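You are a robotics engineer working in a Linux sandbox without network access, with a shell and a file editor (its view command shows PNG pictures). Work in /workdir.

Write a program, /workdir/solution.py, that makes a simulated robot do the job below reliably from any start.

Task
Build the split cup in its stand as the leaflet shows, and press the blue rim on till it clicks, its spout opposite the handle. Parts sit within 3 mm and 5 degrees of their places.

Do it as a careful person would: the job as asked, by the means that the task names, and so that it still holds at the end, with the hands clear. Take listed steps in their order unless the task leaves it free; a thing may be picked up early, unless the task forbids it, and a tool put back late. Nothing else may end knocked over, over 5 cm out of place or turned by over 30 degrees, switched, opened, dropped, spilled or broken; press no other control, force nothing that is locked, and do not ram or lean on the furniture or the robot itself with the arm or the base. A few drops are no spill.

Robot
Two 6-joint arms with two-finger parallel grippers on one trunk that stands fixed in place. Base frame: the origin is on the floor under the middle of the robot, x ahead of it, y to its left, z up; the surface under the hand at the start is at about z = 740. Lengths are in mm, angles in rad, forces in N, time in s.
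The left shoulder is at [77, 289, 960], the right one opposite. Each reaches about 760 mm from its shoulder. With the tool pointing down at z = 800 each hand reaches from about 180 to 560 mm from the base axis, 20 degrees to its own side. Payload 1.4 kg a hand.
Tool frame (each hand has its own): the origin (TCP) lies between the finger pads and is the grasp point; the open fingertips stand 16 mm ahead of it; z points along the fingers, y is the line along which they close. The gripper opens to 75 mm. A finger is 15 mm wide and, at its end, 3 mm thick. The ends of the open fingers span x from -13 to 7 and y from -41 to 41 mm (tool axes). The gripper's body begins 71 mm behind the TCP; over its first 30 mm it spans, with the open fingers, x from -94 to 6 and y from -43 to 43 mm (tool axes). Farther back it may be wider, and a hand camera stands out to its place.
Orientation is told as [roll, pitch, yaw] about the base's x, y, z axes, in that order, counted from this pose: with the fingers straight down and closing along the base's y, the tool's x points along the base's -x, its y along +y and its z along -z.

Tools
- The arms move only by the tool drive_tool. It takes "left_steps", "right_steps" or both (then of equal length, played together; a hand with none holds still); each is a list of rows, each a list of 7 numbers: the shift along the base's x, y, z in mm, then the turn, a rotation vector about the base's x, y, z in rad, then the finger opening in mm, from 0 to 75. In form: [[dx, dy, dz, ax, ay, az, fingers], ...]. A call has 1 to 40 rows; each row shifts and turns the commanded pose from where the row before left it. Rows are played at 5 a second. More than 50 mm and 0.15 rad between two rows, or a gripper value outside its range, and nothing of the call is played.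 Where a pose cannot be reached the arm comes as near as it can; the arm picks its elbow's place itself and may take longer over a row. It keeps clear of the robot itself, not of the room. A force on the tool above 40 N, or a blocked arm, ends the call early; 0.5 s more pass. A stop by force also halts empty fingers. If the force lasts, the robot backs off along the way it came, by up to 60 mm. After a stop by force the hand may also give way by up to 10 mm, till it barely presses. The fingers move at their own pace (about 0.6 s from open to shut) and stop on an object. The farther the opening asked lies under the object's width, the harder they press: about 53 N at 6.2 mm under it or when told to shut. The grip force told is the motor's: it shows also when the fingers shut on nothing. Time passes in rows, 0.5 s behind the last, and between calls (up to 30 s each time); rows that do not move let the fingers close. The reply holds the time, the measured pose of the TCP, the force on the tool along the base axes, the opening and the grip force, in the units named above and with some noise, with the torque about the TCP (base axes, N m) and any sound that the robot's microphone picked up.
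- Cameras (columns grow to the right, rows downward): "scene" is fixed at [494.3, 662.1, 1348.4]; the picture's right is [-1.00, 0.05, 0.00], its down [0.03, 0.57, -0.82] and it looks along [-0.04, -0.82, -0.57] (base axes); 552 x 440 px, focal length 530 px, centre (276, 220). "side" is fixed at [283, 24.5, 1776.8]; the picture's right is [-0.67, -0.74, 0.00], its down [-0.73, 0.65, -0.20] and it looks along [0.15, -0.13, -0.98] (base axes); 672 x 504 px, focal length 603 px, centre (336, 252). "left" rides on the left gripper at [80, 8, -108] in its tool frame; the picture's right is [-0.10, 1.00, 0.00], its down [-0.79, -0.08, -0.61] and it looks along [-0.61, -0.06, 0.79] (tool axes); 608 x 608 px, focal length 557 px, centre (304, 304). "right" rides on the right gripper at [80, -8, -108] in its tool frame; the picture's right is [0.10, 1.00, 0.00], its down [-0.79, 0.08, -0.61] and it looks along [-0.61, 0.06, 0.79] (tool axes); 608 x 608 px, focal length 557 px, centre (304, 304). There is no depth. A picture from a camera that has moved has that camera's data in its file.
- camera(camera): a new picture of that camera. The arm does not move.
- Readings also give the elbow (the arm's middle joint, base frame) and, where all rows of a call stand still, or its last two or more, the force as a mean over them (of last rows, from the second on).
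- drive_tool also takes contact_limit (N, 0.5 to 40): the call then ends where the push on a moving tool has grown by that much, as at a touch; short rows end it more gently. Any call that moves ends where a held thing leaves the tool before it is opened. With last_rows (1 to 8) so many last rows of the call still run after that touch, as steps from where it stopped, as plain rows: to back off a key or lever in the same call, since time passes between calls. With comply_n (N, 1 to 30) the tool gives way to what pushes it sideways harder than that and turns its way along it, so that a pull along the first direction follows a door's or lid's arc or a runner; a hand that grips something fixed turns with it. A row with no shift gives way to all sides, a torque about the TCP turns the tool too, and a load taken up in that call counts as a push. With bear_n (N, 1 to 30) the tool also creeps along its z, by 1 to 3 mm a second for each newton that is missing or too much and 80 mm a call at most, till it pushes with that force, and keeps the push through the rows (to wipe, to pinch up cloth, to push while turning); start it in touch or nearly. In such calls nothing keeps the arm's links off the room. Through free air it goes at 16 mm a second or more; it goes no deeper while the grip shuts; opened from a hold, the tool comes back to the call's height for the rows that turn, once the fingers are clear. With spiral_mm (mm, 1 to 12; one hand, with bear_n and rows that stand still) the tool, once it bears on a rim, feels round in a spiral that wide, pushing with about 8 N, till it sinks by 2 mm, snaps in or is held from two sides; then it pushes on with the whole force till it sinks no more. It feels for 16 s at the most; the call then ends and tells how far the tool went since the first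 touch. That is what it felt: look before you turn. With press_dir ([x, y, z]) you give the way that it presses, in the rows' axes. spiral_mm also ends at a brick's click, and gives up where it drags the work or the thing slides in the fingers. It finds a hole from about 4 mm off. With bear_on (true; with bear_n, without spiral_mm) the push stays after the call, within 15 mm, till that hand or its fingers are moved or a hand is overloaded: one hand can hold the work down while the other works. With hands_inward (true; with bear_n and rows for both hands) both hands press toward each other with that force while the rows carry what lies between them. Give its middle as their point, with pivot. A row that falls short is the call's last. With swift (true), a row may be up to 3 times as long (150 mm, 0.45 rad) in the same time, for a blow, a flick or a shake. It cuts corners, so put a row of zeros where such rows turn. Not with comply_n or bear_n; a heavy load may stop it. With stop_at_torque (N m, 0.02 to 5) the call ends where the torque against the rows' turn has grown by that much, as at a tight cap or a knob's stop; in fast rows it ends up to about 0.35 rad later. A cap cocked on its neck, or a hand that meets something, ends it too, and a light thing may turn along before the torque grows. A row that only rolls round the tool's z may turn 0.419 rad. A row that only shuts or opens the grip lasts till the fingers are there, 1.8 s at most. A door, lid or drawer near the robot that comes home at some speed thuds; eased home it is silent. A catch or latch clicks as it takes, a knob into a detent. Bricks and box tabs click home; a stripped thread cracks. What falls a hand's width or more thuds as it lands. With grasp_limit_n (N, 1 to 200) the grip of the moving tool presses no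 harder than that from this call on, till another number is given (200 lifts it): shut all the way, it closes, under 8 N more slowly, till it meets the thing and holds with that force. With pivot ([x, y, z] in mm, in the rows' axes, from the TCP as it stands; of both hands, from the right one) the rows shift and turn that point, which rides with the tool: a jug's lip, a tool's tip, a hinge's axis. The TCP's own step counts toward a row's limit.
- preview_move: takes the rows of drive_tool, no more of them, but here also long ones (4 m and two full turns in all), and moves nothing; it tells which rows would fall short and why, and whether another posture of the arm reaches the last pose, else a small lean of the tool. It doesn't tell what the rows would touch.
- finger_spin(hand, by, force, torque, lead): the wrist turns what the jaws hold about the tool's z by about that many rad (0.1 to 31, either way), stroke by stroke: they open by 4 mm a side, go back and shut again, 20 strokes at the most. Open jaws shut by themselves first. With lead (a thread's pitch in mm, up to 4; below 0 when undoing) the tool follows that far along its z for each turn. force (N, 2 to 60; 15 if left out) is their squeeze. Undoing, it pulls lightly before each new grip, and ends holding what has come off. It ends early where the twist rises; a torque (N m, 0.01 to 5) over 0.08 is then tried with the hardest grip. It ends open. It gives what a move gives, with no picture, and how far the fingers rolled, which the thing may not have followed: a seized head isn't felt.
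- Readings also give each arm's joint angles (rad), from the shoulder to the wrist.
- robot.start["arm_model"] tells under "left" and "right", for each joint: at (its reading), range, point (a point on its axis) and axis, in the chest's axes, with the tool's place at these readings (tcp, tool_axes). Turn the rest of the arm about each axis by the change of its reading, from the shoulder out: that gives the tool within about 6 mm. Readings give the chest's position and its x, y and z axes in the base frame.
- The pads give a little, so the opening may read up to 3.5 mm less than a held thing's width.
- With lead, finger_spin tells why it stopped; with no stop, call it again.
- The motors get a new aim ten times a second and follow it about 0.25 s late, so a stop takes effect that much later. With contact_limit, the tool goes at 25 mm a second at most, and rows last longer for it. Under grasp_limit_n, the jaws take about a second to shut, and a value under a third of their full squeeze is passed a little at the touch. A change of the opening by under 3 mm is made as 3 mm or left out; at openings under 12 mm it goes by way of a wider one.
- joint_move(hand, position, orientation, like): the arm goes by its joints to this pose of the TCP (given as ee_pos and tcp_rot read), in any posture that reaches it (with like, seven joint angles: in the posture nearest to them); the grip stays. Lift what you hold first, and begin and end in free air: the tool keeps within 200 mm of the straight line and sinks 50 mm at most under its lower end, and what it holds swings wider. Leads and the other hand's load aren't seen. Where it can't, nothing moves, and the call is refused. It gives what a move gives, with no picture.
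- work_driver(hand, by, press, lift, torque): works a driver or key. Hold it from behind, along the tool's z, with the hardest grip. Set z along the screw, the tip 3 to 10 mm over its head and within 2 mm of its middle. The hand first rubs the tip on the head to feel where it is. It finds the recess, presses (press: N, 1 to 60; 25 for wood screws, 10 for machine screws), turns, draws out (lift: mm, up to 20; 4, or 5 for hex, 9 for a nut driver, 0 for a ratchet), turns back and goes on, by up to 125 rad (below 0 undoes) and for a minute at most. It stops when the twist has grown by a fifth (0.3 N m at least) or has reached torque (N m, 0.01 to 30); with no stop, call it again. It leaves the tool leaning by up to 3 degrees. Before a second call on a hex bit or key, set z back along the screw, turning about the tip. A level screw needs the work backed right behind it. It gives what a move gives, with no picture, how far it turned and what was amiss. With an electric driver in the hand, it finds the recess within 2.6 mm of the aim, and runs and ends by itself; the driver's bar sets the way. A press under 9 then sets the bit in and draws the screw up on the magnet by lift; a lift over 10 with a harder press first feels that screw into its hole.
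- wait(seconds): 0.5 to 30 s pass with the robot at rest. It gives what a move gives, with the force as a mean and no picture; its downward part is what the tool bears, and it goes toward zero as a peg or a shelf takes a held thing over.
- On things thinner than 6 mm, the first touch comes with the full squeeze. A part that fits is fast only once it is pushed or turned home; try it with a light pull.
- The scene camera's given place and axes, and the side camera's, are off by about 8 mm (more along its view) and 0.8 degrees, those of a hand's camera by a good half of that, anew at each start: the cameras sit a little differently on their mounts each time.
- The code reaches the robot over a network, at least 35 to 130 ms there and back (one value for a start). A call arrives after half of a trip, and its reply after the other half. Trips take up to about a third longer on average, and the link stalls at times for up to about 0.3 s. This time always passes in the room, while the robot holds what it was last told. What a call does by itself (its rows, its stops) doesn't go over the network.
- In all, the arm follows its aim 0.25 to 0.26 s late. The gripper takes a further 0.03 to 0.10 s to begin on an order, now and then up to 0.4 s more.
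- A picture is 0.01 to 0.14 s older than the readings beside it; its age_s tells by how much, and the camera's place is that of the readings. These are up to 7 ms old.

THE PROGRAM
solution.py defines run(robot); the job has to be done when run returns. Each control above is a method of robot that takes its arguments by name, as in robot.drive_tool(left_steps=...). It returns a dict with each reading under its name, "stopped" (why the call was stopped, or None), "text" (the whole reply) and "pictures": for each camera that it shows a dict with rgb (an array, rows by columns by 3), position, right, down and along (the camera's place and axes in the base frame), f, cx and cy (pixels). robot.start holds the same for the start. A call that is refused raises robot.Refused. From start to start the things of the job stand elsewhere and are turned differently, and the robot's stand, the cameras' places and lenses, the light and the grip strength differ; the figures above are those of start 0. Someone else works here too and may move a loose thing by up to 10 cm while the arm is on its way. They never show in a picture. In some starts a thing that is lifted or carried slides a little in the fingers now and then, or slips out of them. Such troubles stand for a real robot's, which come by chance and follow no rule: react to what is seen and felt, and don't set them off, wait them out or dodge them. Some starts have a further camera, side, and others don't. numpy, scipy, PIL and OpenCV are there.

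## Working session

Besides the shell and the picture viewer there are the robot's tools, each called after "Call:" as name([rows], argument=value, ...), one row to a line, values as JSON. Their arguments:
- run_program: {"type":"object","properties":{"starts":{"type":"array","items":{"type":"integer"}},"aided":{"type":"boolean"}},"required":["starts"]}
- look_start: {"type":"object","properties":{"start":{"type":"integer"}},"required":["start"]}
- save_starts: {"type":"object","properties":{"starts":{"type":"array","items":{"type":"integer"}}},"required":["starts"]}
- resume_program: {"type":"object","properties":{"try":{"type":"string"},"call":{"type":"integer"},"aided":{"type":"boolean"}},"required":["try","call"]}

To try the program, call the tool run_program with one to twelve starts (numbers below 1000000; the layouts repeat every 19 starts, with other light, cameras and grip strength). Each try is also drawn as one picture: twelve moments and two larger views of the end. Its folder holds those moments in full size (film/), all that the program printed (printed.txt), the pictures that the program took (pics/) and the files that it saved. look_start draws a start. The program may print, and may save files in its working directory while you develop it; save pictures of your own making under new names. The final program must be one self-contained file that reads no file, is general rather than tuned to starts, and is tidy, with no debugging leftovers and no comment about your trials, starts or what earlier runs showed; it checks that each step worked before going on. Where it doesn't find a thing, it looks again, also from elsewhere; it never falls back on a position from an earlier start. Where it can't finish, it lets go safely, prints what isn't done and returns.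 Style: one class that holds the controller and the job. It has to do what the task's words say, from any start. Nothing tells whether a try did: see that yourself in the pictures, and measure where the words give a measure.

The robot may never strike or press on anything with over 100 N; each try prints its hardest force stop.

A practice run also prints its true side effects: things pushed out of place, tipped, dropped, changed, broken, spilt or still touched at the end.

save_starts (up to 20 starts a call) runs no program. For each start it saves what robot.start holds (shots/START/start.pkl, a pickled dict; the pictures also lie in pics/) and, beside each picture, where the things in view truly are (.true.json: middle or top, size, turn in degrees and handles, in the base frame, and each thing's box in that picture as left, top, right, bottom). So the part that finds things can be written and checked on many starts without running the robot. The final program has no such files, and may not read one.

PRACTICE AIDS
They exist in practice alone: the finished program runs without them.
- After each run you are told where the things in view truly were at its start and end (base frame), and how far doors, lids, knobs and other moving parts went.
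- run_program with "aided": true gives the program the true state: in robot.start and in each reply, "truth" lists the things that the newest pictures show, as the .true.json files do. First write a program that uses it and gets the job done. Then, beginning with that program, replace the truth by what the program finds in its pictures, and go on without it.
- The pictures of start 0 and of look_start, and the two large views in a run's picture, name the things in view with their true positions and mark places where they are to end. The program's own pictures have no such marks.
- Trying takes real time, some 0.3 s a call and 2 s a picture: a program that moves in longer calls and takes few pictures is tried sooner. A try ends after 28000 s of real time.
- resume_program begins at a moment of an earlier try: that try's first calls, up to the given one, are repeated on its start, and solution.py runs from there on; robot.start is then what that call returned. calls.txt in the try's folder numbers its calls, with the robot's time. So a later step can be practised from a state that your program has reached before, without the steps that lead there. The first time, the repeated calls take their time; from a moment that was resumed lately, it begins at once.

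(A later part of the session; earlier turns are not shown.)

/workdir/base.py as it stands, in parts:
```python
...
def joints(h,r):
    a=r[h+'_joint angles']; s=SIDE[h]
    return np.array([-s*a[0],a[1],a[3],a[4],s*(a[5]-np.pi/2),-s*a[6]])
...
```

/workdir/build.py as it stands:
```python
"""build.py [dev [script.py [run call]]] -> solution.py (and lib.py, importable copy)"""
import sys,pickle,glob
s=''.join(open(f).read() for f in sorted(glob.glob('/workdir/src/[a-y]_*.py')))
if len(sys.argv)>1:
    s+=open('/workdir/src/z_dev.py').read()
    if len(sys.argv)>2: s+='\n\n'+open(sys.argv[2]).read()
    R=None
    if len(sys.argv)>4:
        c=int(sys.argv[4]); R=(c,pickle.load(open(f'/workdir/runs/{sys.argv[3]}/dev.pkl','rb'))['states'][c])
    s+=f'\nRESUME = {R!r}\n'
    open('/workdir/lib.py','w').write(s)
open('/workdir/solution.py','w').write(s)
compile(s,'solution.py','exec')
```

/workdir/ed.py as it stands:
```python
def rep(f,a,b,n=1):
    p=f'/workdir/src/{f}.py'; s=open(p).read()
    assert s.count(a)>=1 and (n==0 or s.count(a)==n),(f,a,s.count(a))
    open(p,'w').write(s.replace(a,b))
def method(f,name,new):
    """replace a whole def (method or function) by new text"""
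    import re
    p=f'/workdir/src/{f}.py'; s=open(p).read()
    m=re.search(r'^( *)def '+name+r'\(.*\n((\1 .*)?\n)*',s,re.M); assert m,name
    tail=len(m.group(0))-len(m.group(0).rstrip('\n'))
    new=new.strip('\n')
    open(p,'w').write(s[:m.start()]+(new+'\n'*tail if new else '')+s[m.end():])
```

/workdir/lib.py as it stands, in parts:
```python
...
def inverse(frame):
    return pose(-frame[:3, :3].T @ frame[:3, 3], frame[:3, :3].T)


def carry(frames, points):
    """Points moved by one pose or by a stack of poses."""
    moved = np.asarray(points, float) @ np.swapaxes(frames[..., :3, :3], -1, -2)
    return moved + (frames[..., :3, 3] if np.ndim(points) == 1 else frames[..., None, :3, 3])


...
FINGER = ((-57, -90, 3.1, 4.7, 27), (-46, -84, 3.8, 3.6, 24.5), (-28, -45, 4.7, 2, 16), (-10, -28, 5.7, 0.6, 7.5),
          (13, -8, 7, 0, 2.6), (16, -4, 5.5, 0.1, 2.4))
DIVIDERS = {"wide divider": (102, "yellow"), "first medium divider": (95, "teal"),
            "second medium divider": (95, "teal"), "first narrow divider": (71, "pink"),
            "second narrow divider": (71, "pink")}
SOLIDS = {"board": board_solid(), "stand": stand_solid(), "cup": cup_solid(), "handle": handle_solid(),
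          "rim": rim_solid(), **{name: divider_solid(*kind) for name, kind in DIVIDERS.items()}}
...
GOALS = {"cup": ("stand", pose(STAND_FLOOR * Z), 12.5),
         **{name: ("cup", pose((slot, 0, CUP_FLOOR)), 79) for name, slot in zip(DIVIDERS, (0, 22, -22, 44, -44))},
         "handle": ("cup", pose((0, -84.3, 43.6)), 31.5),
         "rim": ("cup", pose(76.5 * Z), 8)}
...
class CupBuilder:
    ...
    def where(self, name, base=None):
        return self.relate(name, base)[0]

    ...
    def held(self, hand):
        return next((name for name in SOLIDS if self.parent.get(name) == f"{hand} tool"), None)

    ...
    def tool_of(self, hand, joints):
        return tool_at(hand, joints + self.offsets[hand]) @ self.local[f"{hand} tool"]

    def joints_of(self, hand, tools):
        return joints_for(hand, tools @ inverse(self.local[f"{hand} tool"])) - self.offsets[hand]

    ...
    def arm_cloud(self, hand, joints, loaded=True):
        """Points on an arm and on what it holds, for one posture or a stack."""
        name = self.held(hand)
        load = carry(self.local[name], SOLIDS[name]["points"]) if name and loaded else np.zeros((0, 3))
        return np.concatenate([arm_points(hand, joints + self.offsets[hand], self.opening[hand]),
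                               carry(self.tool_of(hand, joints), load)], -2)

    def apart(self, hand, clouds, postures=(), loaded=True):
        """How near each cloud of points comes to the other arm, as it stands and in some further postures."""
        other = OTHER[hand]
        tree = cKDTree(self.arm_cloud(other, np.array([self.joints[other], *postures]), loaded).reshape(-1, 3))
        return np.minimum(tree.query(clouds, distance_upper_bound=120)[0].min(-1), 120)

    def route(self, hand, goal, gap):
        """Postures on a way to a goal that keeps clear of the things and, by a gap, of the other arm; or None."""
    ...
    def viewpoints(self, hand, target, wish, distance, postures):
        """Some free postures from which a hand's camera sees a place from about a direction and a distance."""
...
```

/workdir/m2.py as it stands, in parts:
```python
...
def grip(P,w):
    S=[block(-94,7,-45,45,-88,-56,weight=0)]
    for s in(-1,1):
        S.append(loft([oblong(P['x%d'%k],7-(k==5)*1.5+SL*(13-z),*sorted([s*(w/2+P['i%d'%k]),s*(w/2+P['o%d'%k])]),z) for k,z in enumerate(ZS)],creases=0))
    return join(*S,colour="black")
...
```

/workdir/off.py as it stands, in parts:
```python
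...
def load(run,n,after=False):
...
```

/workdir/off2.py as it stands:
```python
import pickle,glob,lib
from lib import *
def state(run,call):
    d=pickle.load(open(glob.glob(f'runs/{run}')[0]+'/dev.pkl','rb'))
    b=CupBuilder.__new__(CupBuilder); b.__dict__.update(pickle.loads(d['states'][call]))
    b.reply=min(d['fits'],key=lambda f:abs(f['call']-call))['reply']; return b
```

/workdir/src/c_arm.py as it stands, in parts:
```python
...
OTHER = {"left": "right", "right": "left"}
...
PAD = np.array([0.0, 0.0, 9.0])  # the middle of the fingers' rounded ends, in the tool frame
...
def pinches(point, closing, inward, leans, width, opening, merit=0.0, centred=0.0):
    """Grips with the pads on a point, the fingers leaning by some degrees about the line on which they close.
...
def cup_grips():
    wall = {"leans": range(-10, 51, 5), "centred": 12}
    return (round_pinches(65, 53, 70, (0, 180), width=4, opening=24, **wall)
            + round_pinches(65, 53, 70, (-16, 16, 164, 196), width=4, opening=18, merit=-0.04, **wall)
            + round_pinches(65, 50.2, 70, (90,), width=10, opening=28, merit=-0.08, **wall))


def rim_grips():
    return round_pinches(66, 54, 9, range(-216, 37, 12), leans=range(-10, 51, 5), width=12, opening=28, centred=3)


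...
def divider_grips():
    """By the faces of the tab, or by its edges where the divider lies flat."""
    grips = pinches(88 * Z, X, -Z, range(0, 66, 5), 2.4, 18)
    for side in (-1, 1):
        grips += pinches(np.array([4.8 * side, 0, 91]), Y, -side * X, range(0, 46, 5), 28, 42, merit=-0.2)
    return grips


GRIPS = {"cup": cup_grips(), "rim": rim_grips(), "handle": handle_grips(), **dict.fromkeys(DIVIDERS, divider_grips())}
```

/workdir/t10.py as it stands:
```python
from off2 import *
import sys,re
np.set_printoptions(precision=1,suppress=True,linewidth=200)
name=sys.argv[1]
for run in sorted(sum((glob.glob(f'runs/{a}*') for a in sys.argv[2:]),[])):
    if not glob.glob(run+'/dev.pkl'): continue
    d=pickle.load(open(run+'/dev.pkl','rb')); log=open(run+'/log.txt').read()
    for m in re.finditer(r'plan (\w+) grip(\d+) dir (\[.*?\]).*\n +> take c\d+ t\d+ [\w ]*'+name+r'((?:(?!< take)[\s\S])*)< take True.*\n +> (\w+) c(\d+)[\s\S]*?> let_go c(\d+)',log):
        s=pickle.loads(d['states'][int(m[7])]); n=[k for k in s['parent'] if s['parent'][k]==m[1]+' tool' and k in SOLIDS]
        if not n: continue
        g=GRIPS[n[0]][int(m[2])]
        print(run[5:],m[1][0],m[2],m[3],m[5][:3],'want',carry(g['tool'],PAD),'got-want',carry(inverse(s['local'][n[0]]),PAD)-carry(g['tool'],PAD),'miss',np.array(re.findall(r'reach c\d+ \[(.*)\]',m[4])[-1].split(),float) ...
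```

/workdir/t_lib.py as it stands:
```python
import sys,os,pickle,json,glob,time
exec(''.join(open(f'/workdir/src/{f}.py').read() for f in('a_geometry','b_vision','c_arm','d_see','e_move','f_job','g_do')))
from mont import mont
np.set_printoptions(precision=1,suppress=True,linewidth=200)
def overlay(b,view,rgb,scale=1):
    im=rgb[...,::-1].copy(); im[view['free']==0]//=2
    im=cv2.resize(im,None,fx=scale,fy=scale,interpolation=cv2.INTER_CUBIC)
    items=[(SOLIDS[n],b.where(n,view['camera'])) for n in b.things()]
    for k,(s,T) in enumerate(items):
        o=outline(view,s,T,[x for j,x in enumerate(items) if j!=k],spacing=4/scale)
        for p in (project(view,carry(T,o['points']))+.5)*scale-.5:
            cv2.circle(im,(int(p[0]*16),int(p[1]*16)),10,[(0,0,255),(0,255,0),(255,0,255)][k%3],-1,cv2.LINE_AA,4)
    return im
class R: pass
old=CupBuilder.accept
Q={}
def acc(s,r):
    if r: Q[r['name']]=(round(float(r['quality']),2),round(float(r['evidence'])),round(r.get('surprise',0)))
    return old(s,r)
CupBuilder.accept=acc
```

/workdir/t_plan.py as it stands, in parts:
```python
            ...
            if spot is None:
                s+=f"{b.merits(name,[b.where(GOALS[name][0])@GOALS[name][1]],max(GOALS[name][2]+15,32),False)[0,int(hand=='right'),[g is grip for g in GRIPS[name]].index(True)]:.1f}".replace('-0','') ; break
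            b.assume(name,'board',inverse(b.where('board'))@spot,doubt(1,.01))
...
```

```bash
cd /workdir && cat > e8.py <<'EOF'
from ed import *
method('c_arm','handle_grips','''
def fits(grip, solid):
    """Whether the fingers have room to close, apart from what lies between their pads."""
    x, y, z = carry(inverse(grip["tool"]), solid["points"]).T
    sections = np.array(FINGER, float)
    back, front, inner, outer = (np.interp(z, sections[:, 0], column) for column in sections.T[1:])
    return not ((z < sections[-1, 0]) & (x > back - 1.5) & (x < front + 1.5)
                & (np.abs(y) > grip["width"] / 2 + inner + 1.5) & (np.abs(y) < grip["opening"] / 2 + outer)).any()


def handle_grips():
    """From either side by one of its bars or across its top, and by its two sides where it stands."""
    grips = []
    for side in (-1, 1):
        grips += pinches(np.array([3 * side, 3.5, 29.3]), Z, -side * X, range(0, 46, 15), 13.4, 30, centred=5)
        for y, z, width, merit in ((-16.8, 4, 13.3, 0), (-16.8, -14, 13.3, 0), (-16.8, -28, 13.3, -0.2),
                                   (20.5, 0, 6.1, -0.4), (0, 27, 47, -0.4)):
            grips += pinches(np.array([3 * side, y, z]), Y, -side * X, range(-30, 51, 10), width, width + 15, merit)
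        for lean, z in ((-25, -8.5), (-30, -15.5)):
            grips += pinches(np.array([6 * side, -16.8, z]), Y, -side * X, [lean], 13.3, 28)
    for y, z, inward in ((-15, 28, Y), (-16, 4, Y), (-6, 29, -Z), (-13, -24, -Y), (14, 29, -Y), (-17, -26, Z)):
        grips += pinches(np.array([0.0, y, z]), X, inward, range(-45, 61, 15), 16, 34)
    return [grip for grip in grips if fits(grip, SOLIDS["handle"])]
''')
EOF
python e8.py && python build.py dev && python - <<'EOF'
exec(open('/workdir/t_lib.py').read())
for n in GRIPS: print(n,len(GRIPS[n]),sum(not fits(g,SOLIDS[n]) for g in GRIPS[n]))
f=fits; fits=lambda g,s: True
for g in handle_grips()[:100]+handle_grips()[212:]:
    if not f(g,SOLIDS['handle']): print(carry(g['tool'],PAD),(g['tool'][:3,2]*100).round(),end='; ')
EOF
sed -i 's/GOALS\[name\]\[2\]+15/max(GOALS[name][2]+15,32)/' t_plan.py; timeout 500 python t_plan.py 11 12 13 17 0 1 2 3 4 5 7 8 9 10 14 15 16 18 | awk '{print $1,$2,$8,$9,$10}'; python t10.py rim 023 025 | sed 's/  */ /g; s/\. / /g' | cut -c1-140 | grep TOUCH;  python t10.py cup 023 025 | sed 's/  */ /g; s/\. / /g' | cut -c1-140 | grep TOUCH
```

```text
cup 182 0
rim 572 18
handle 286 0
wide divider 68 0
first medium divider 68 0
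second medium divider 68 0
first narrow divider 68 0
second narrow divider 68 0
[-3.   1.2 29.3] [100.   0.   0.]; [ -3.  -16.8   4. ] [ 87.   0. -50.]; [ -3.  -16.8   4. ] [ 94.   0. -34.]; [ -3.  -16.8   4. ] [ 98.   0. -17.]; [ -3.  -16.8 -14. ] [ 87.   0. -50.]; [-3.  20.5  0. ] [ 87.   0. -50.]; [-3.  20.5  0. ] [ 94.   0. -34.]; 11 cup:L.1 han:LL.4 rim:RR.1 6s
12 cup:LR.0 han:LL.4 rim:RR.1 7s
13 cup:LR.0 han:LL.4 rim:RR.1 7s
17 cup:LR.0 han:LL.4 rim:R.1 5s
0 cup:L.0 han:LR.2 rim:R.3 4s
1 cup:LL.0 han:LL.4 rim:R.2 5s
2 cup:L.1 han:L.4 rim:R.2 3s
3 cup:LR.0 han:L.1 rim:R.2 3s
4 cup:L.0 han:LL.4 rim:R.1 4s
5 cup:L.0 han:LL.4 rim:R.3 4s
7 cup:L.0 han:L.4 rim:R.1 3s
8 cup:L.0 han:LR.4 rim:RL.1 6s
9 cup:L.1 han:LL.4 rim:R.2 4s
10 cup:L.0 han:LL.4 rim:R.2 4s
14 cup:LR.0 han:LL.4 rim:R.2 5s
15 cup:R.1 han:LL.4 rim:R.2 4s
16 cup:LR.0 han:L.4 rim:R.2 5s
18 cup:L.0 han:LL.4 rim:R.3 4s
023_start103 l 98 [ -1 -42 -91.] ins want [-66 0.2 9 ] got-want [ 0.3 -1.2 0.1] miss [-1.2 2.3 2.2] TOUCH
023_start106 l 74 [ 13 -57 -81.] ins want [-64.3 12 9 ] got-want [ 0 -0.8 0.3] miss [-0.2 -0.2 1.6] TOUCH
025_start119 r 76 [ 16 68 -71.] ins want [-64.2 12.7 9 ] got-want [ 2.3 3.1 -0.9] miss [ 0.2 1 -0.6] TOUCH
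```

```bash
cd /workdir && cat > e9.py <<'EOF'
from ed import *
rep('c_arm','''    return [grip for grip in grips if fits(grip, SOLIDS["handle"])]''','''    return grips''')
rep('c_arm','''GRIPS = {"cup": cup_grips(), "rim": rim_grips(), "handle": handle_grips(), **dict.fromkeys(DIVIDERS, divider_grips())}''',
'''GRIPS = {name: [grip for grip in grips if fits(grip, SOLIDS[name])] for name, grips in {
    "cup": cup_grips(), "rim": rim_grips(), "handle": handle_grips(), **dict.fromkeys(DIVIDERS, divider_grips())
}.items()}''')
EOF
python e9.py && python build.py dev && cat > t11.py <<'EOF'
from off2 import *
import sys,re,time
np.set_printoptions(precision=2,suppress=True,linewidth=200)
for run in sorted(sum((glob.glob(f'runs/{a}*') for a in sys.argv[1:]),[])):
    log=open(run+'/log.txt').read()
    for m in re.finditer(r"watch FAILED (\(.*\))\n +o(\d+)",log):
        d=pickle.load(open(run+'/dev.pkl','rb')); f=d['fits'][int(m[2])-1]
        b=state(run[5:],max(c for c in d['states'] if c<f['call'])); b.joints=dict(f['joints']); b.reply=f['reply']
        hand,target,wish,dist=eval(m[1],{'array':np.array}); o=OTHER[hand]; n=b.held(o)
        if not n: print(run,'no load',m[1]); continue
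        post=[b.joints_of(o,b.where(GOALS[n][0])@GOALS[n][1]@inverse(b.local[n]))]
        print(run[5:],n,hand,'q',b.joints[hand],'at',b.where(hand+' tool')[:3,3].round(),'other',b.joints[o],'apart',b.apart(hand,b.arm_cloud(hand,b.joints[hand])))
        t0=time.time()
        for q in b.viewpoints(hand,target,wish,dist,post):
            e=(b.tool_of(hand,q)@b.local[hand])[:3,3]-target; r=b.route(hand,q,50)
            print('   ',q,e.round(),r is not None,round(time.time()-t0,1))
            if r is not None: break
EOF
python t11.py 022 023 025
```

```text
022_start21 cup right q [-0.22  0.93  1.14  0.87  0.87  1.28] at [ 570. -252.  896.] other [-0.8   0.81  1.22  0.49  0.54 -0.64] apart 111.60890519109591
023_start104 rim left q [ 0.42 -0.2   1.88  1.2  -0.05  0.02] at [ 289.  401. 1012.] other [ 0.75  0.98  0.85  0.89 -0.67  0.84] apart 120.0
    [ 0.1   0.75  1.46  1.32 -1.25  0.03] [-178.  308.  144.] True 0.2
025_start116 cup right q [-0.22  0.92  1.17  0.86  0.89  1.28] at [ 566. -249.  895.] other [-0.8   0.81  1.23  0.47  0.52 -0.6 ] apart 109.20738243897475
025_start119 rim left q [ 0.42 -0.2   1.85  1.16 -0.03  0.07] at [ 288.  403. 1016.] other [ 0.77  0.88  1.01  0.74 -0.65  0.86] apart 120.0
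    [ 0.1   0.7   1.56  1.24 -1.25  0.12] [-178.  308.  144.] True 0.2
025_start123 cup right q [-0.27  1.1   0.83  1.15  0.84  1.09] at [ 585. -286.  891.] other [-0.83  0.94  1.02  0.54  0.55 -0.66] apart 120.0
025_start123 rim left q [ 0.41 -0.21  1.87  1.21 -0.05  0.01] at [ 287.  398. 1012.] other [ 0.76  0.93  0.94  0.83 -0.66  0.81] apart 120.0
    [ 0.09  0.74  1.49  1.29 -1.26  0.03] [-178.  308.  144.] True 0.2
```

```bash
cd /workdir && ls && wc -l src/*.py && cat src/a_geometry.py
```

```text
bak
base.py
build.py
cup.pkl
dev.py
e.py
e1.py
e2.py
e3.py
e4.py
e5.py
e6.py
e7.py
e8.py
e9.py
ed.py
grip.pkl
kin.py
lib.py
list.txt
m2.py
m3.py
m4.py
m5.py
m_arm.py
m_cup.py
m_rest.py
mont.py
off.py
off2.py
pics
runs
s_drop.py
s_elbow.py
s_play.py
s_press.py
s_prev.py
s_sync.py
shots
show.py
solution.py
src
start0
t.py
t10.py
t11.py
t2.py
t5.py
t6.py
t7.py
t8.py
t9.py
t_find.py
t_lib.py
t_plan.py
tools_list.py
tr.sh
v
vis.py
  217 src/a_geometry.py
  238 src/b_vision.py
  230 src/c_arm.py
  303 src/d_see.py
  206 src/e_move.py
  136 src/f_job.py
  275 src/g_do.py
  163 src/z_dev.py
 1768 total
"""Builds the split cup in its stand: cup, wide, medium and narrow dividers, handle, rim.

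Lengths are in mm, angles in rad, forces in N. Poses are 4 x 4 matrices. A twist is a small shift and turn in the
frame that it moves.
"""
import contextlib
import itertools

import cv2
import numpy as np
from scipy.optimize import linear_sum_assignment
from scipy.spatial import cKDTree
from scipy.spatial.transform import Rotation

X, Y, Z = np.eye(3)


# ---------------------------------------------------------------- rigid poses

def turn(vector):
    return cv2.Rodrigues(np.asarray(vector, float))[0]


def pose(place=(0, 0, 0), rotation=None):
    result = np.eye(4)
    result[:3, 3] = place
    if rotation is not None:
        result[:3, :3] = rotation
    return result


def flat_pose(x, y, z, yaw):
    return pose((x, y, z), turn(yaw * Z))


def inverse(frame):
    return pose(-frame[:3, :3].T @ frame[:3, 3], frame[:3, :3].T)


def carry(frames, points):
    """Points moved by one pose or by a stack of poses."""
    moved = np.asarray(points, float) @ np.swapaxes(frames[..., :3, :3], -1, -2)
    return moved + (frames[..., :3, 3] if np.ndim(points) == 1 else frames[..., None, :3, 3])


def twist(steps):
    """The poses of one twist or of a stack of twists."""
    steps = np.array(steps, float)
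    result = np.tile(np.eye(4), steps.shape[:-1] + (1, 1))
    result[..., :3, :3] = Rotation.from_rotvec(steps[..., 3:]).as_matrix()
    result[..., :3, 3] = steps[..., :3]
    return result


def untwist(frame):
    return np.r_[frame[:3, 3], Rotation.from_matrix(frame[:3, :3]).as_rotvec()]


def adjoint(frame):
    """Maps a twist of a frame to the same twist of its parent."""
    rotation = frame[:3, :3]
    return np.block([[rotation, np.cross(frame[:3, 3], rotation.T).T], [np.zeros((3, 3)), rotation]])


def doubt(shift, angle, frame=None):
    """The covariance of a twist from its standard deviations along and about the axes of a child frame."""
    root = np.diag(np.r_[np.broadcast_to(shift, 3), np.broadcast_to(angle, 3)].astype(float))
    if frame is not None:
        root = adjoint(frame) @ root
    return root @ root.T


def blend(first, last, shares):
    """Poses on the straight way between two poses."""
    return first @ twist(np.outer(shares, untwist(inverse(first) @ last)))


def unit(vectors):
    vectors = np.asarray(vectors, float)
    return vectors / (np.linalg.norm(vectors, axis=-1, keepdims=True) + 1e-12)


# ---------------------------------------------------------------- shapes

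def loft(rings, tube=False, weight=1.0, creases=1.0):
    """A solid skinned over anticlockwise rings: its triangles, and its edges with the normals on both sides."""
    rings = np.asarray(rings, float)
    low = rings if tube else rings[:-1]
    high = np.roll(rings, -1, 0) if tube else rings[1:]
    low2, high2 = np.roll(low, -1, 1), np.roll(high, -1, 1)
    normal = unit(np.cross(high2 - low, high - low2))
    faces = [np.stack(corners, 2).reshape(-1, 3, 3) for corners in ((low, low2, high2), (low, high2, high))]
    if tube:
        before, after = np.roll(normal, 1, 0), normal
    else:
        ends = []
        for ring in (rings[0][::-1], rings[-1]):
            faces.append(np.stack([np.broadcast_to(ring[0], ring[2:].shape), ring[1:-1], ring[2:]], 1))
            ends.append(np.broadcast_to(unit(np.cross(ring, np.roll(ring, -1, 0)).sum(0)), (1,) + ring.shape))
        before, after = np.concatenate([ends[0], normal]), np.concatenate([normal, ends[1]])
    edges = np.concatenate([np.stack([rings, np.roll(rings, -1, 1), before, after], 2).reshape(-1, 4, 3),
                            np.stack([low, high, normal, np.roll(normal, 1, 1)], 2).reshape(-1, 4, 3)])
    return {"faces": np.concatenate(faces), "edges": edges,
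            "weights": np.tile([weight, weight * creases], (len(edges), 1))}


def oval(a, b, z, count=48):
    angle = np.arange(count) * 2 * np.pi / count
    return np.c_[a * np.cos(angle), b * np.sin(angle), np.full(count, float(z))]


def oblong(xs, ys, z):
    (x0, x1), (y0, y1) = sorted(xs), sorted(ys)
    return [(x0, y0, z), (x1, y0, z), (x1, y1, z), (x0, y1, z)]


def block(xs, ys, zs, **options):
    return loft([oblong(xs, ys, z) for z in zs], **options)


def bevelled(xs, ys, zs, bevel):
    rings = []
    for inset, z in ((bevel, zs[0]), (0, zs[0] + bevel), (0, zs[1] - bevel), (bevel, zs[1])):
        x0, x1, y0, y1 = xs[0] + inset, xs[1] - inset, ys[0] + inset, ys[1] - inset
        rings.append([(x0 + bevel, y0, z), (x1 - bevel, y0, z), (x1, y0 + bevel, z), (x1, y1 - bevel, z),
                      (x1 - bevel, y1, z), (x0 + bevel, y1, z), (x0, y1 - bevel, z), (x0, y0 + bevel, z)])
    return loft(rings, creases=0)


def join(*solids, colour=None, spacing=9.0):
    """One solid out of several, with its corners, its middle and points spread over its edges."""
    whole = {key: np.concatenate([solid[key] for solid in solids]) for key in ("faces", "edges", "weights")}
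    corners = np.unique(whole["edges"][:, 0], axis=0)
    points = np.concatenate([np.linspace(a, b, 2 + int(np.linalg.norm(b - a) / spacing))
                             for a, b in whole["edges"][:, :2]])
    points = points[np.unique(np.round(points / spacing), axis=0, return_index=True)[1]]
    return {**whole, "colour": colour, "corners": corners, "points": points,
            "middle": (corners.min(0) + corners.max(0)) / 2}


def cup_solid():
    parts = [loft([oval(67, 55, 0), oval(67, 55, CUP_TOP), oval(64, 52, CUP_TOP), oval(64, 52, CUP_FLOOR)]),
             loft([oblong((-11.3, 11.3), (-70, -54), 31), oblong((-11.3, 11.3), (-70, -54), 65),
                   oblong((-9.5, 9.5), (-68, -59.6), 65), oblong((-9.5, 9.5), (-68, -59.6), 34)])]
    for slot, inner in ((0, 45.3), (22, 42.2), (-22, 42.2), (44, 29.2), (-44, 29.2)):
        for side, end in itertools.product((-1, 1), repeat=2):
            ys = (end * inner, end * (52.5 * np.sqrt(1 - ((slot + 2.6 * side) / 64.5) ** 2)))
            rib, tip = (slot + 1.8 * side, slot + 3.4 * side), (slot + 3.1 * side, slot + 3.4 * side)
            parts.append(loft([oblong(rib, ys, CUP_FLOOR), oblong(rib, ys, 78), oblong(tip, ys, 80.7)], weight=0.3))
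    return join(*parts, colour="grey")


def stand_solid():
    collar = loft([oval(76.6, 64.3, 16), oval(76.6, 64.3, 28.7), oval(71.3, 59, 28.7), oval(68.3, 56.1, 23.5),
                   oval(68.3, 56.1, STAND_FLOOR)], tube=True)
    collar["weights"][collar["edges"][:, :2, 2].max(1) < 20] = 0.3
    return join(block((-85, 85), (-72.3, 72.3), (0.6, 15.5), creases=0.1), collar, colour="grey")


def board_solid():
    """The board with its racks and its post. Its origin lies on its top, under the stand."""
    racks = [block((x + 1.8 * side, x + 8 * side), (RACK_Y - 25, RACK_Y + 25), (0, 22), weight=0.5, creases=0.3)
             for x in RACK_XS for side in (-1, 1)]
    return join(block(*zip(*BOARD_OUTLINE), (-BOARD_THICKNESS, 0), weight=0.3, creases=0.5), *racks,
                block((-341.5, -318.5), (13, 27), (0, 66), weight=0.5, creases=0.3), colour="wood")


def divider_solid(width, colour):
    def plate(*levels):
        return loft([oblong((-1.2, 1.2), (-half, half), z) for half, z in levels], creases=0)
    half = width / 2
    tab = plate((14, 78), (14, 101), (10, 105))
    tab["weights"][:4] = 0
    return join(plate((half - 4, 0), (half, 5.5), (half, 79)), tab, colour=colour)


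def handle_solid():
    return join(bevelled((-7.8, 7.8), (-23.3, -10.4), (-35.8, 34.8), 1.8),
                bevelled((-7.8, 7.8), (-22.3, 23), (22.8, 35.8), 1.5),
                bevelled((-7.7, 7.7), (17.6, 23.4), (-9.6, 24.6), 0.6), colour="black", spacing=5.0)


def rim_solid():
    parts = [loft([oval(71.8, 59.7, 0), oval(71.6, 59.5, RIM_TOP), oval(60.8, 48.7, RIM_TOP), oval(60.8, 48.7, 9.6),
                   oval(69, 57, 9.6), oval(69, 57, 0)], tube=True, creases=0.1)]
    lip = np.array([(-34.8, 45.7, 13.1), (34.8, 45.7, 13.1), (11.5, 87.1, 28.7), (-11.5, 87.1, 28.7)])
    parts.append(loft([lip - 2 * Z, lip], creases=0.2))
    wall = np.array([[(32.5, 45.7, 13.1), (34.8, 45.7, 13.1), (11.5, 87.1, 28.7), (9.2, 87.1, 28.7)],
                     [(32, 42, 24.4), (34.3, 42, 24.4), (12.6, 84.8, 30.8), (10.3, 84.8, 30.8)]])
    parts += [loft(rings, weight=0.5, creases=0.3) for rings in (wall, wall[:, ::-1] * (-1, 1, 1))]
    return join(*parts, colour="blue")


def hand_solid(opening, swell=0.0):
    """The gripper in its tool frame. Only the fingers' edges are fit to pictures."""
    parts = [block((-95, 8), (-46, 46), (-88, -56), weight=0), block((-71, -17), (-27, 27), (-200, -88), weight=0)]
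    for side in (-1, 1):
        parts.append(loft([oblong((back - swell, front + swell), (side * (opening / 2 + inner - swell * (opening > 20)),
                                                                 side * (opening / 2 + outer + swell)), z + swell)
                           for z, back, front, inner, outer in FINGER], creases=0))
    return {"colour": "black", "middle": np.zeros(3),
            **{key: np.concatenate([part[key] for part in parts]) for key in parts[0]}}


TABLE_TOP = 740
BOARD_OUTLINE, BOARD_THICKNESS = ((-410, -115), (410, 215)), 9
STAND_FLOOR = 18
CUP_FLOOR, CUP_TOP, RIM_TOP = 3, 84, 12.3
RACK_XS, RACK_Y = (150, 190, 230, 270, 310), -35
# Sections of a finger: z, its two edges in x, its inner and outer face in y.
FINGER = ((-57, -90, 3.1, 4.7, 27), (-46, -84, 3.8, 3.6, 24.5), (-28, -45, 4.7, 2, 16), (-10, -28, 5.7, 0.6, 7.5),
          (13, -8, 7, 0, 2.6), (16, -4, 5.5, 0.1, 2.4))
DIVIDERS = {"wide divider": (102, "yellow"), "first medium divider": (95, "teal"),
            "second medium divider": (95, "teal"), "first narrow divider": (71, "pink"),
            "second narrow divider": (71, "pink")}
SOLIDS = {"board": board_solid(), "stand": stand_solid(), "cup": cup_solid(), "handle": handle_solid(),
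          "rim": rim_solid(), **{name: divider_solid(*kind) for name, kind in DIVIDERS.items()}}
```

```bash
cd /workdir && cat src/e_move.py
```

```text
    # ------------------------------------------------------------ keeping clear

    def tool_of(self, hand, joints):
        return tool_at(hand, joints + self.offsets[hand]) @ self.local[f"{hand} tool"]

    def joints_of(self, hand, tools):
        return joints_for(hand, tools @ inverse(self.local[f"{hand} tool"])) - self.offsets[hand]

    def relief(self, *omitted):
        """Height maps of what stands on the table: a sharp one, one with a wide margin and one with a narrow one."""
        heights = np.full(RELIEF_GRID.shape[:2], TABLE_TOP, np.float32)
        if "board" in self.local:
            cells = carry(self.where(None, "board"), RELIEF_GRID)
            leaflets = 2.5 * (cells[..., 1] - BOARD_OUTLINE[1][1] - 8 + np.maximum(np.abs(cells[..., 0]) - 330, 0) / 2)
            heights += self.ground_level(cells) - cells[..., 2] + np.clip(leaflets, 0, 280)
        else:
            heights += 130
        for name in self.things():
            if name not in (*omitted, *map(self.held, SIDES)):
                faces = carry(self.where(name), SOLIDS[name]["faces"])
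                faces, layer = faces[np.ptp(faces, axis=1).max(1) < 200], np.zeros_like(heights)
                for face in faces[np.argsort(faces[..., 2].max(1))]:
                    cv2.fillConvexPoly(layer, np.array(relief_cells(face)[::-1], np.int32).T.copy(), face[:, 2].max())
                heights = np.maximum(heights, layer)
        heights[RELIEF_GRID[..., 0] < TRUNK_CORNERS[0, 0] - 45] = TRUNK_CORNERS[0, 1]
        return [cv2.dilate(heights, cv2.getStructuringElement(cv2.MORPH_ELLIPSE, (size, size))) for size in (3, 19, 7)]

    def arm_cloud(self, hand, joints, loaded=True):
        """Points on an arm and on what it holds, for one posture or a stack."""
        name = self.held(hand)
        load = carry(self.local[name], SOLIDS[name]["points"]) if name and loaded else np.zeros((0, 3))
        return np.concatenate([arm_points(hand, joints + self.offsets[hand], self.opening[hand]),
                               carry(self.tool_of(hand, joints), load)], -2)

    def apart(self, hand, clouds, postures=(), loaded=True):
        """How near each cloud of points comes to the other arm, as it stands and in some further postures."""
        other = OTHER[hand]
        tree = cKDTree(self.arm_cloud(other, np.array([self.joints[other], *postures]), loaded).reshape(-1, 3))
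        return np.minimum(tree.query(clouds, distance_upper_bound=120)[0].min(-1), 120)

    def route(self, hand, goal, gap):
        """Postures on a way to a goal that keeps clear of the things and, by a gap, of the other arm; or None."""
        start, wide = self.joints[hand], self.relief()[1]
        ends = self.arm_cloud(hand, np.array([start, goal]))
        height, gap = np.minimum(headroom(wide, ends) - 3, 25), min(self.apart(hand, ends[0]) - 5, gap)
        spare = min(*slack(hand, np.array([start, goal])), 0) - 0.01
        if self.apart(hand, ends[1]) < gap:
            return None
        rest, random = self.joints_of(hand, REST[hand]), np.random.default_rng(0)
        ways = [[start, start + first * RAISE, *middle, goal + last * RAISE, goal]
                for middle in ([], [(start + goal + rest) / 3 + 0.3 * RAISE], [rest + 0.2 * RAISE])
                for first, last in sorted(itertools.product((0, 0.12, 0.3, 0.55), repeat=2), key=sum)]
        ways += [[start, *(end + size * (RAISE + 0.6 * random.standard_normal(6)) for end in (start, goal)), goal]
                 for size in np.linspace(0.1, 0.6, 400)]
        for way in ways:
            path = np.concatenate([np.linspace(a, b, 2 + int(np.abs((b - a) / TRAVEL_STEP).max()))[1:]
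                                   for a, b in zip(way, way[1:])])
            if slack(hand, path).min() > spare:
                clouds = self.arm_cloud(hand, path)
                needed = (height + 0.3 * np.linalg.norm(clouds[:, None, 0] - ends[:, 0], axis=2)).min(1)
                if (headroom(wide, clouds) > np.minimum(needed, 25)).all() and self.apart(hand, clouds).min() > gap:
                    return path
        return None

    # ------------------------------------------------------------ moving

    def play(self, commands):
        """Command a series of postures for one hand or for both. Tells whether all of them were played."""
        steps = {}
        for hand, postures in commands.items():
            tools = tool_at(hand, [self.command[hand], *np.clip(postures, JOINT_LOW - 0.025, JOINT_HIGH + 0.025)])
            steps[hand] = np.array([np.r_[b[:3, 3] - a[:3, 3], untwist(b @ inverse(a))[3:]]
                                    for a, b in zip(tools, tools[1:])])
            self.command[hand] = joints_for(hand, tools[-1])
        sizes = np.linalg.norm(np.reshape(list(steps.values()), (len(steps), -1, 2, 3)), axis=3) / LONGEST_ROW
        counts = 1 + sizes.max((0, 2)).astype(int)
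        rows = {hand: np.c_[step / counts[:, None], np.full(len(step), self.opening[hand])].repeat(counts, 0).tolist()
                for hand, step in steps.items()}
        loads = list(map(self.held, SIDES))
        for first in range(0, counts.sum(), 40):
            self.absorb(self.robot.drive_tool(**{f"{hand}_steps": rows[hand][first:first + 40] for hand in rows}))
            if self.reply["stopped"] or "short" in self.reply["text"] or loads != list(map(self.held, SIDES)):
                for hand in rows:
                    self.relax(hand)
                return False
        return True

    def relax(self, hand):
        """Command an arm to stay where it is, when it is not sure what it has last been commanded."""
        position, orientation, like = (self.reply[f"{hand}_{key}"] for key in ("ee_pos", "tcp_rot", "joint angles"))
        self.command[hand] = self.read_joints(hand)
        with contextlib.suppress(self.robot.Refused):
            self.absorb(self.robot.joint_move(hand=hand, position=position, orientation=orientation, like=like))

    def touches(self, hand):
        return self.reply[f"{hand}_contact_force"][2] > 9

    def follow(self, hand, path, free=True):
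        """Lead the joints along a path, each commanded ahead by its friction. In free air that lead is learnt."""
        start = believed = self.joints[hand]
        command, heading, commands = self.command[hand], np.zeros(6), []
        lead = self.lead[hand]
        command = np.clip(command, start + 0.8 * lead[0], start + 0.8 * lead[1])
        for goal in path:
            ahead = goal - believed
            moving = (np.abs(ahead) > 0.6 * LEAST_STEP) | (ahead * heading > 0)
            self.came_from[hand] = np.where(moving & (ahead * heading <= 0), believed, self.came_from[hand])
            heading, believed = np.where(moving, np.sign(ahead), heading), np.where(moving, goal, believed)
            command = np.where(moving, goal + np.where(ahead > 0, lead[1], lead[0]), command)
            commands.append(command)
        played, command = self.play({hand: [*commands, command]}), self.command[hand]
        if played and free and (np.abs(command - self.joints[hand]) > 3 * FRICTION_LAG + 0.02).any():
            self.relax(hand)
        elif played and free and not self.touches(hand):
            for row, sign in enumerate((-1, 1)):
                seen = np.clip(command - self.joints[hand], *np.sort(np.outer((0.1, 2.5), sign * FRICTION_LAG), 0))
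                lead[row] += 0.5 * (heading == sign) * (seen - lead[row])
        return played

    def straight(self, hand, tool, step=12.0, free=True):
        now = self.where(f"{hand} tool")
        count = 1 + int(np.linalg.norm(untwist(inverse(now) @ tool) * np.repeat((1, 120), 3)) / step)
        return self.follow(hand, self.joints_of(hand, blend(now, tool, np.arange(1, count + 1) / count)), free)

    def miss(self, hand, tool, gauge):
        """How far a hand is from a pose, by a gauge that weighs each direction by its tolerance."""
        return gauge @ untwist(inverse(self.where(f"{hand} tool")) @ tool)

    def reach(self, hand, tool, gauge, tries=6):
        """Go straight to a pose, then nudge the few joints that best make up for what friction has left."""
        if np.linalg.norm(self.miss(hand, tool, make_gauge(8, 0.06))) > 1 and not self.straight(hand, tool):
            return False
        for _ in range(tries):
            error = self.miss(hand, tool, gauge)
            if error @ error < 1 or self.touches(hand):
                break
            effect = gauge @ tool_jacobian(hand, self.posture(hand))
            steps = np.linalg.pinv(np.concatenate([effect * JOINT_SETS[:, None], np.tile(8 * np.eye(6), (63, 1, 1))], 1)
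                                   )[..., :6] @ error
            steps = JOINT_SETS * np.sign(steps) * np.maximum(np.abs(steps), LEAST_STEP)
            scatter = JOINT_SETS @ ((0.5 * LEAST_STEP * effect) ** 2).sum(0)
            best = steps[(((error - steps @ effect.T) ** 2).sum(1) + scatter).argmin()]
            if not self.follow(hand, [self.joints[hand] + best]):
                return False
        return True

    def travel(self, hand, goal, gap=50, ask=True):
        """Go to a posture through free air. The other arm, if it is idle, can be asked to give way."""
        path = self.route(hand, goal, gap)
        if path is None and ask and self.opening[OTHER[hand]] > 0 and self.retire(OTHER[hand]):
            path = self.route(hand, goal, gap)
        if path is None:
            return False
        before = path[-3] if len(path) > 2 else self.joints[hand]
        return self.follow(hand, [*path[:-2], *(goal + (before - goal) * share for share in (0.45, 0.15, 0))])

    def retire(self, hand):
        return self.travel(hand, self.joints_of(hand, REST[hand]), ask=False)

    def withdraw(self):
        for hand in [hand for hand in SIDES if not self.retire(hand)]:
            self.retire(hand)

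    def above(self, hand, tool, height):
        """The pose that lies a height over another, or as much of that height as the arm reaches."""
        tools = np.array([pose(up * Z) @ tool for up in np.linspace(height, 0, 16)])
        return tools[np.minimum(slack(hand, self.joints_of(hand, tools)), 0.01).argmax()]

    def approach(self, hand, tool, height, clearance=0):
        """Go to a height over a pose, with the other arm out of the way down to it and up to a clearance over it."""
        postures = [self.joints_of(hand, self.above(hand, tool, up)) for up in (height, 0, clearance)]
        if self.apart(hand, self.arm_cloud(hand, np.array(postures))).min() < 55:
            self.retire(OTHER[hand])
        return self.travel(hand, postures[0])

    def rise(self, hand, height, free=True):
        return self.straight(hand, self.above(hand, self.where(f"{hand} tool"), height), free=free)

    def set_fingers(self, hand, opening):
        self.opening[hand] = opening
        self.play({hand: [self.command[hand]] * 3})

    def viewpoints(self, hand, target, wish, distance, postures):
        """Some free postures from which a hand's camera sees a place from about a direction and a distance."""
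        tools = pose(target) @ OUTLOOKS[:, None] @ [pose(-distance * scale * AIM) for scale in (0.85, 1, 1.25, 1.6)]
        eyes = tools.reshape(-1, 4, 4)
        joints = self.joints_of(hand, eyes @ inverse(self.local[hand]))
        lines = eyes[:, :3, 3] - target
        merit = (unit(lines) @ unit(wish) - 0.4 * np.abs(np.log(np.linalg.norm(lines, axis=1) / distance))
                 - 0.025 * np.linalg.norm(joints - self.joints[hand], axis=1))
        usable = np.flatnonzero(slack(hand, joints) > 0.06)
        sharp, wide, _ = self.relief()
        for batch in np.array_split(usable[np.argsort(-merit[usable])], 1 + len(usable) // 700):
            clouds = self.arm_cloud(hand, joints[batch])
            batch = batch[(headroom(wide, clouds) > 35) & (self.apart(hand, clouds, postures) > 60)]
            if len(batch):
                rays = target + unit(lines[batch])[:, None] * np.arange(75, 0.8 * distance, 15)[:, None]
                blocked = (0.7 * (headroom(sharp, rays) < 0)
                           + 0.02 * np.maximum(35 - self.apart(hand, rays, postures, loaded=False), 0))
                yield joints[batch[(merit[batch] - blocked).argmax()]]

    def watch(self, hand, target, wish, distance, postures=()):
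        """Bring a free hand's camera to bear on a place, clear of the other arm also in some further postures."""
        self.opening[hand] = 75
        return any(self.travel(hand, joints) for joints in self.viewpoints(hand, target, wish, distance, postures))
```

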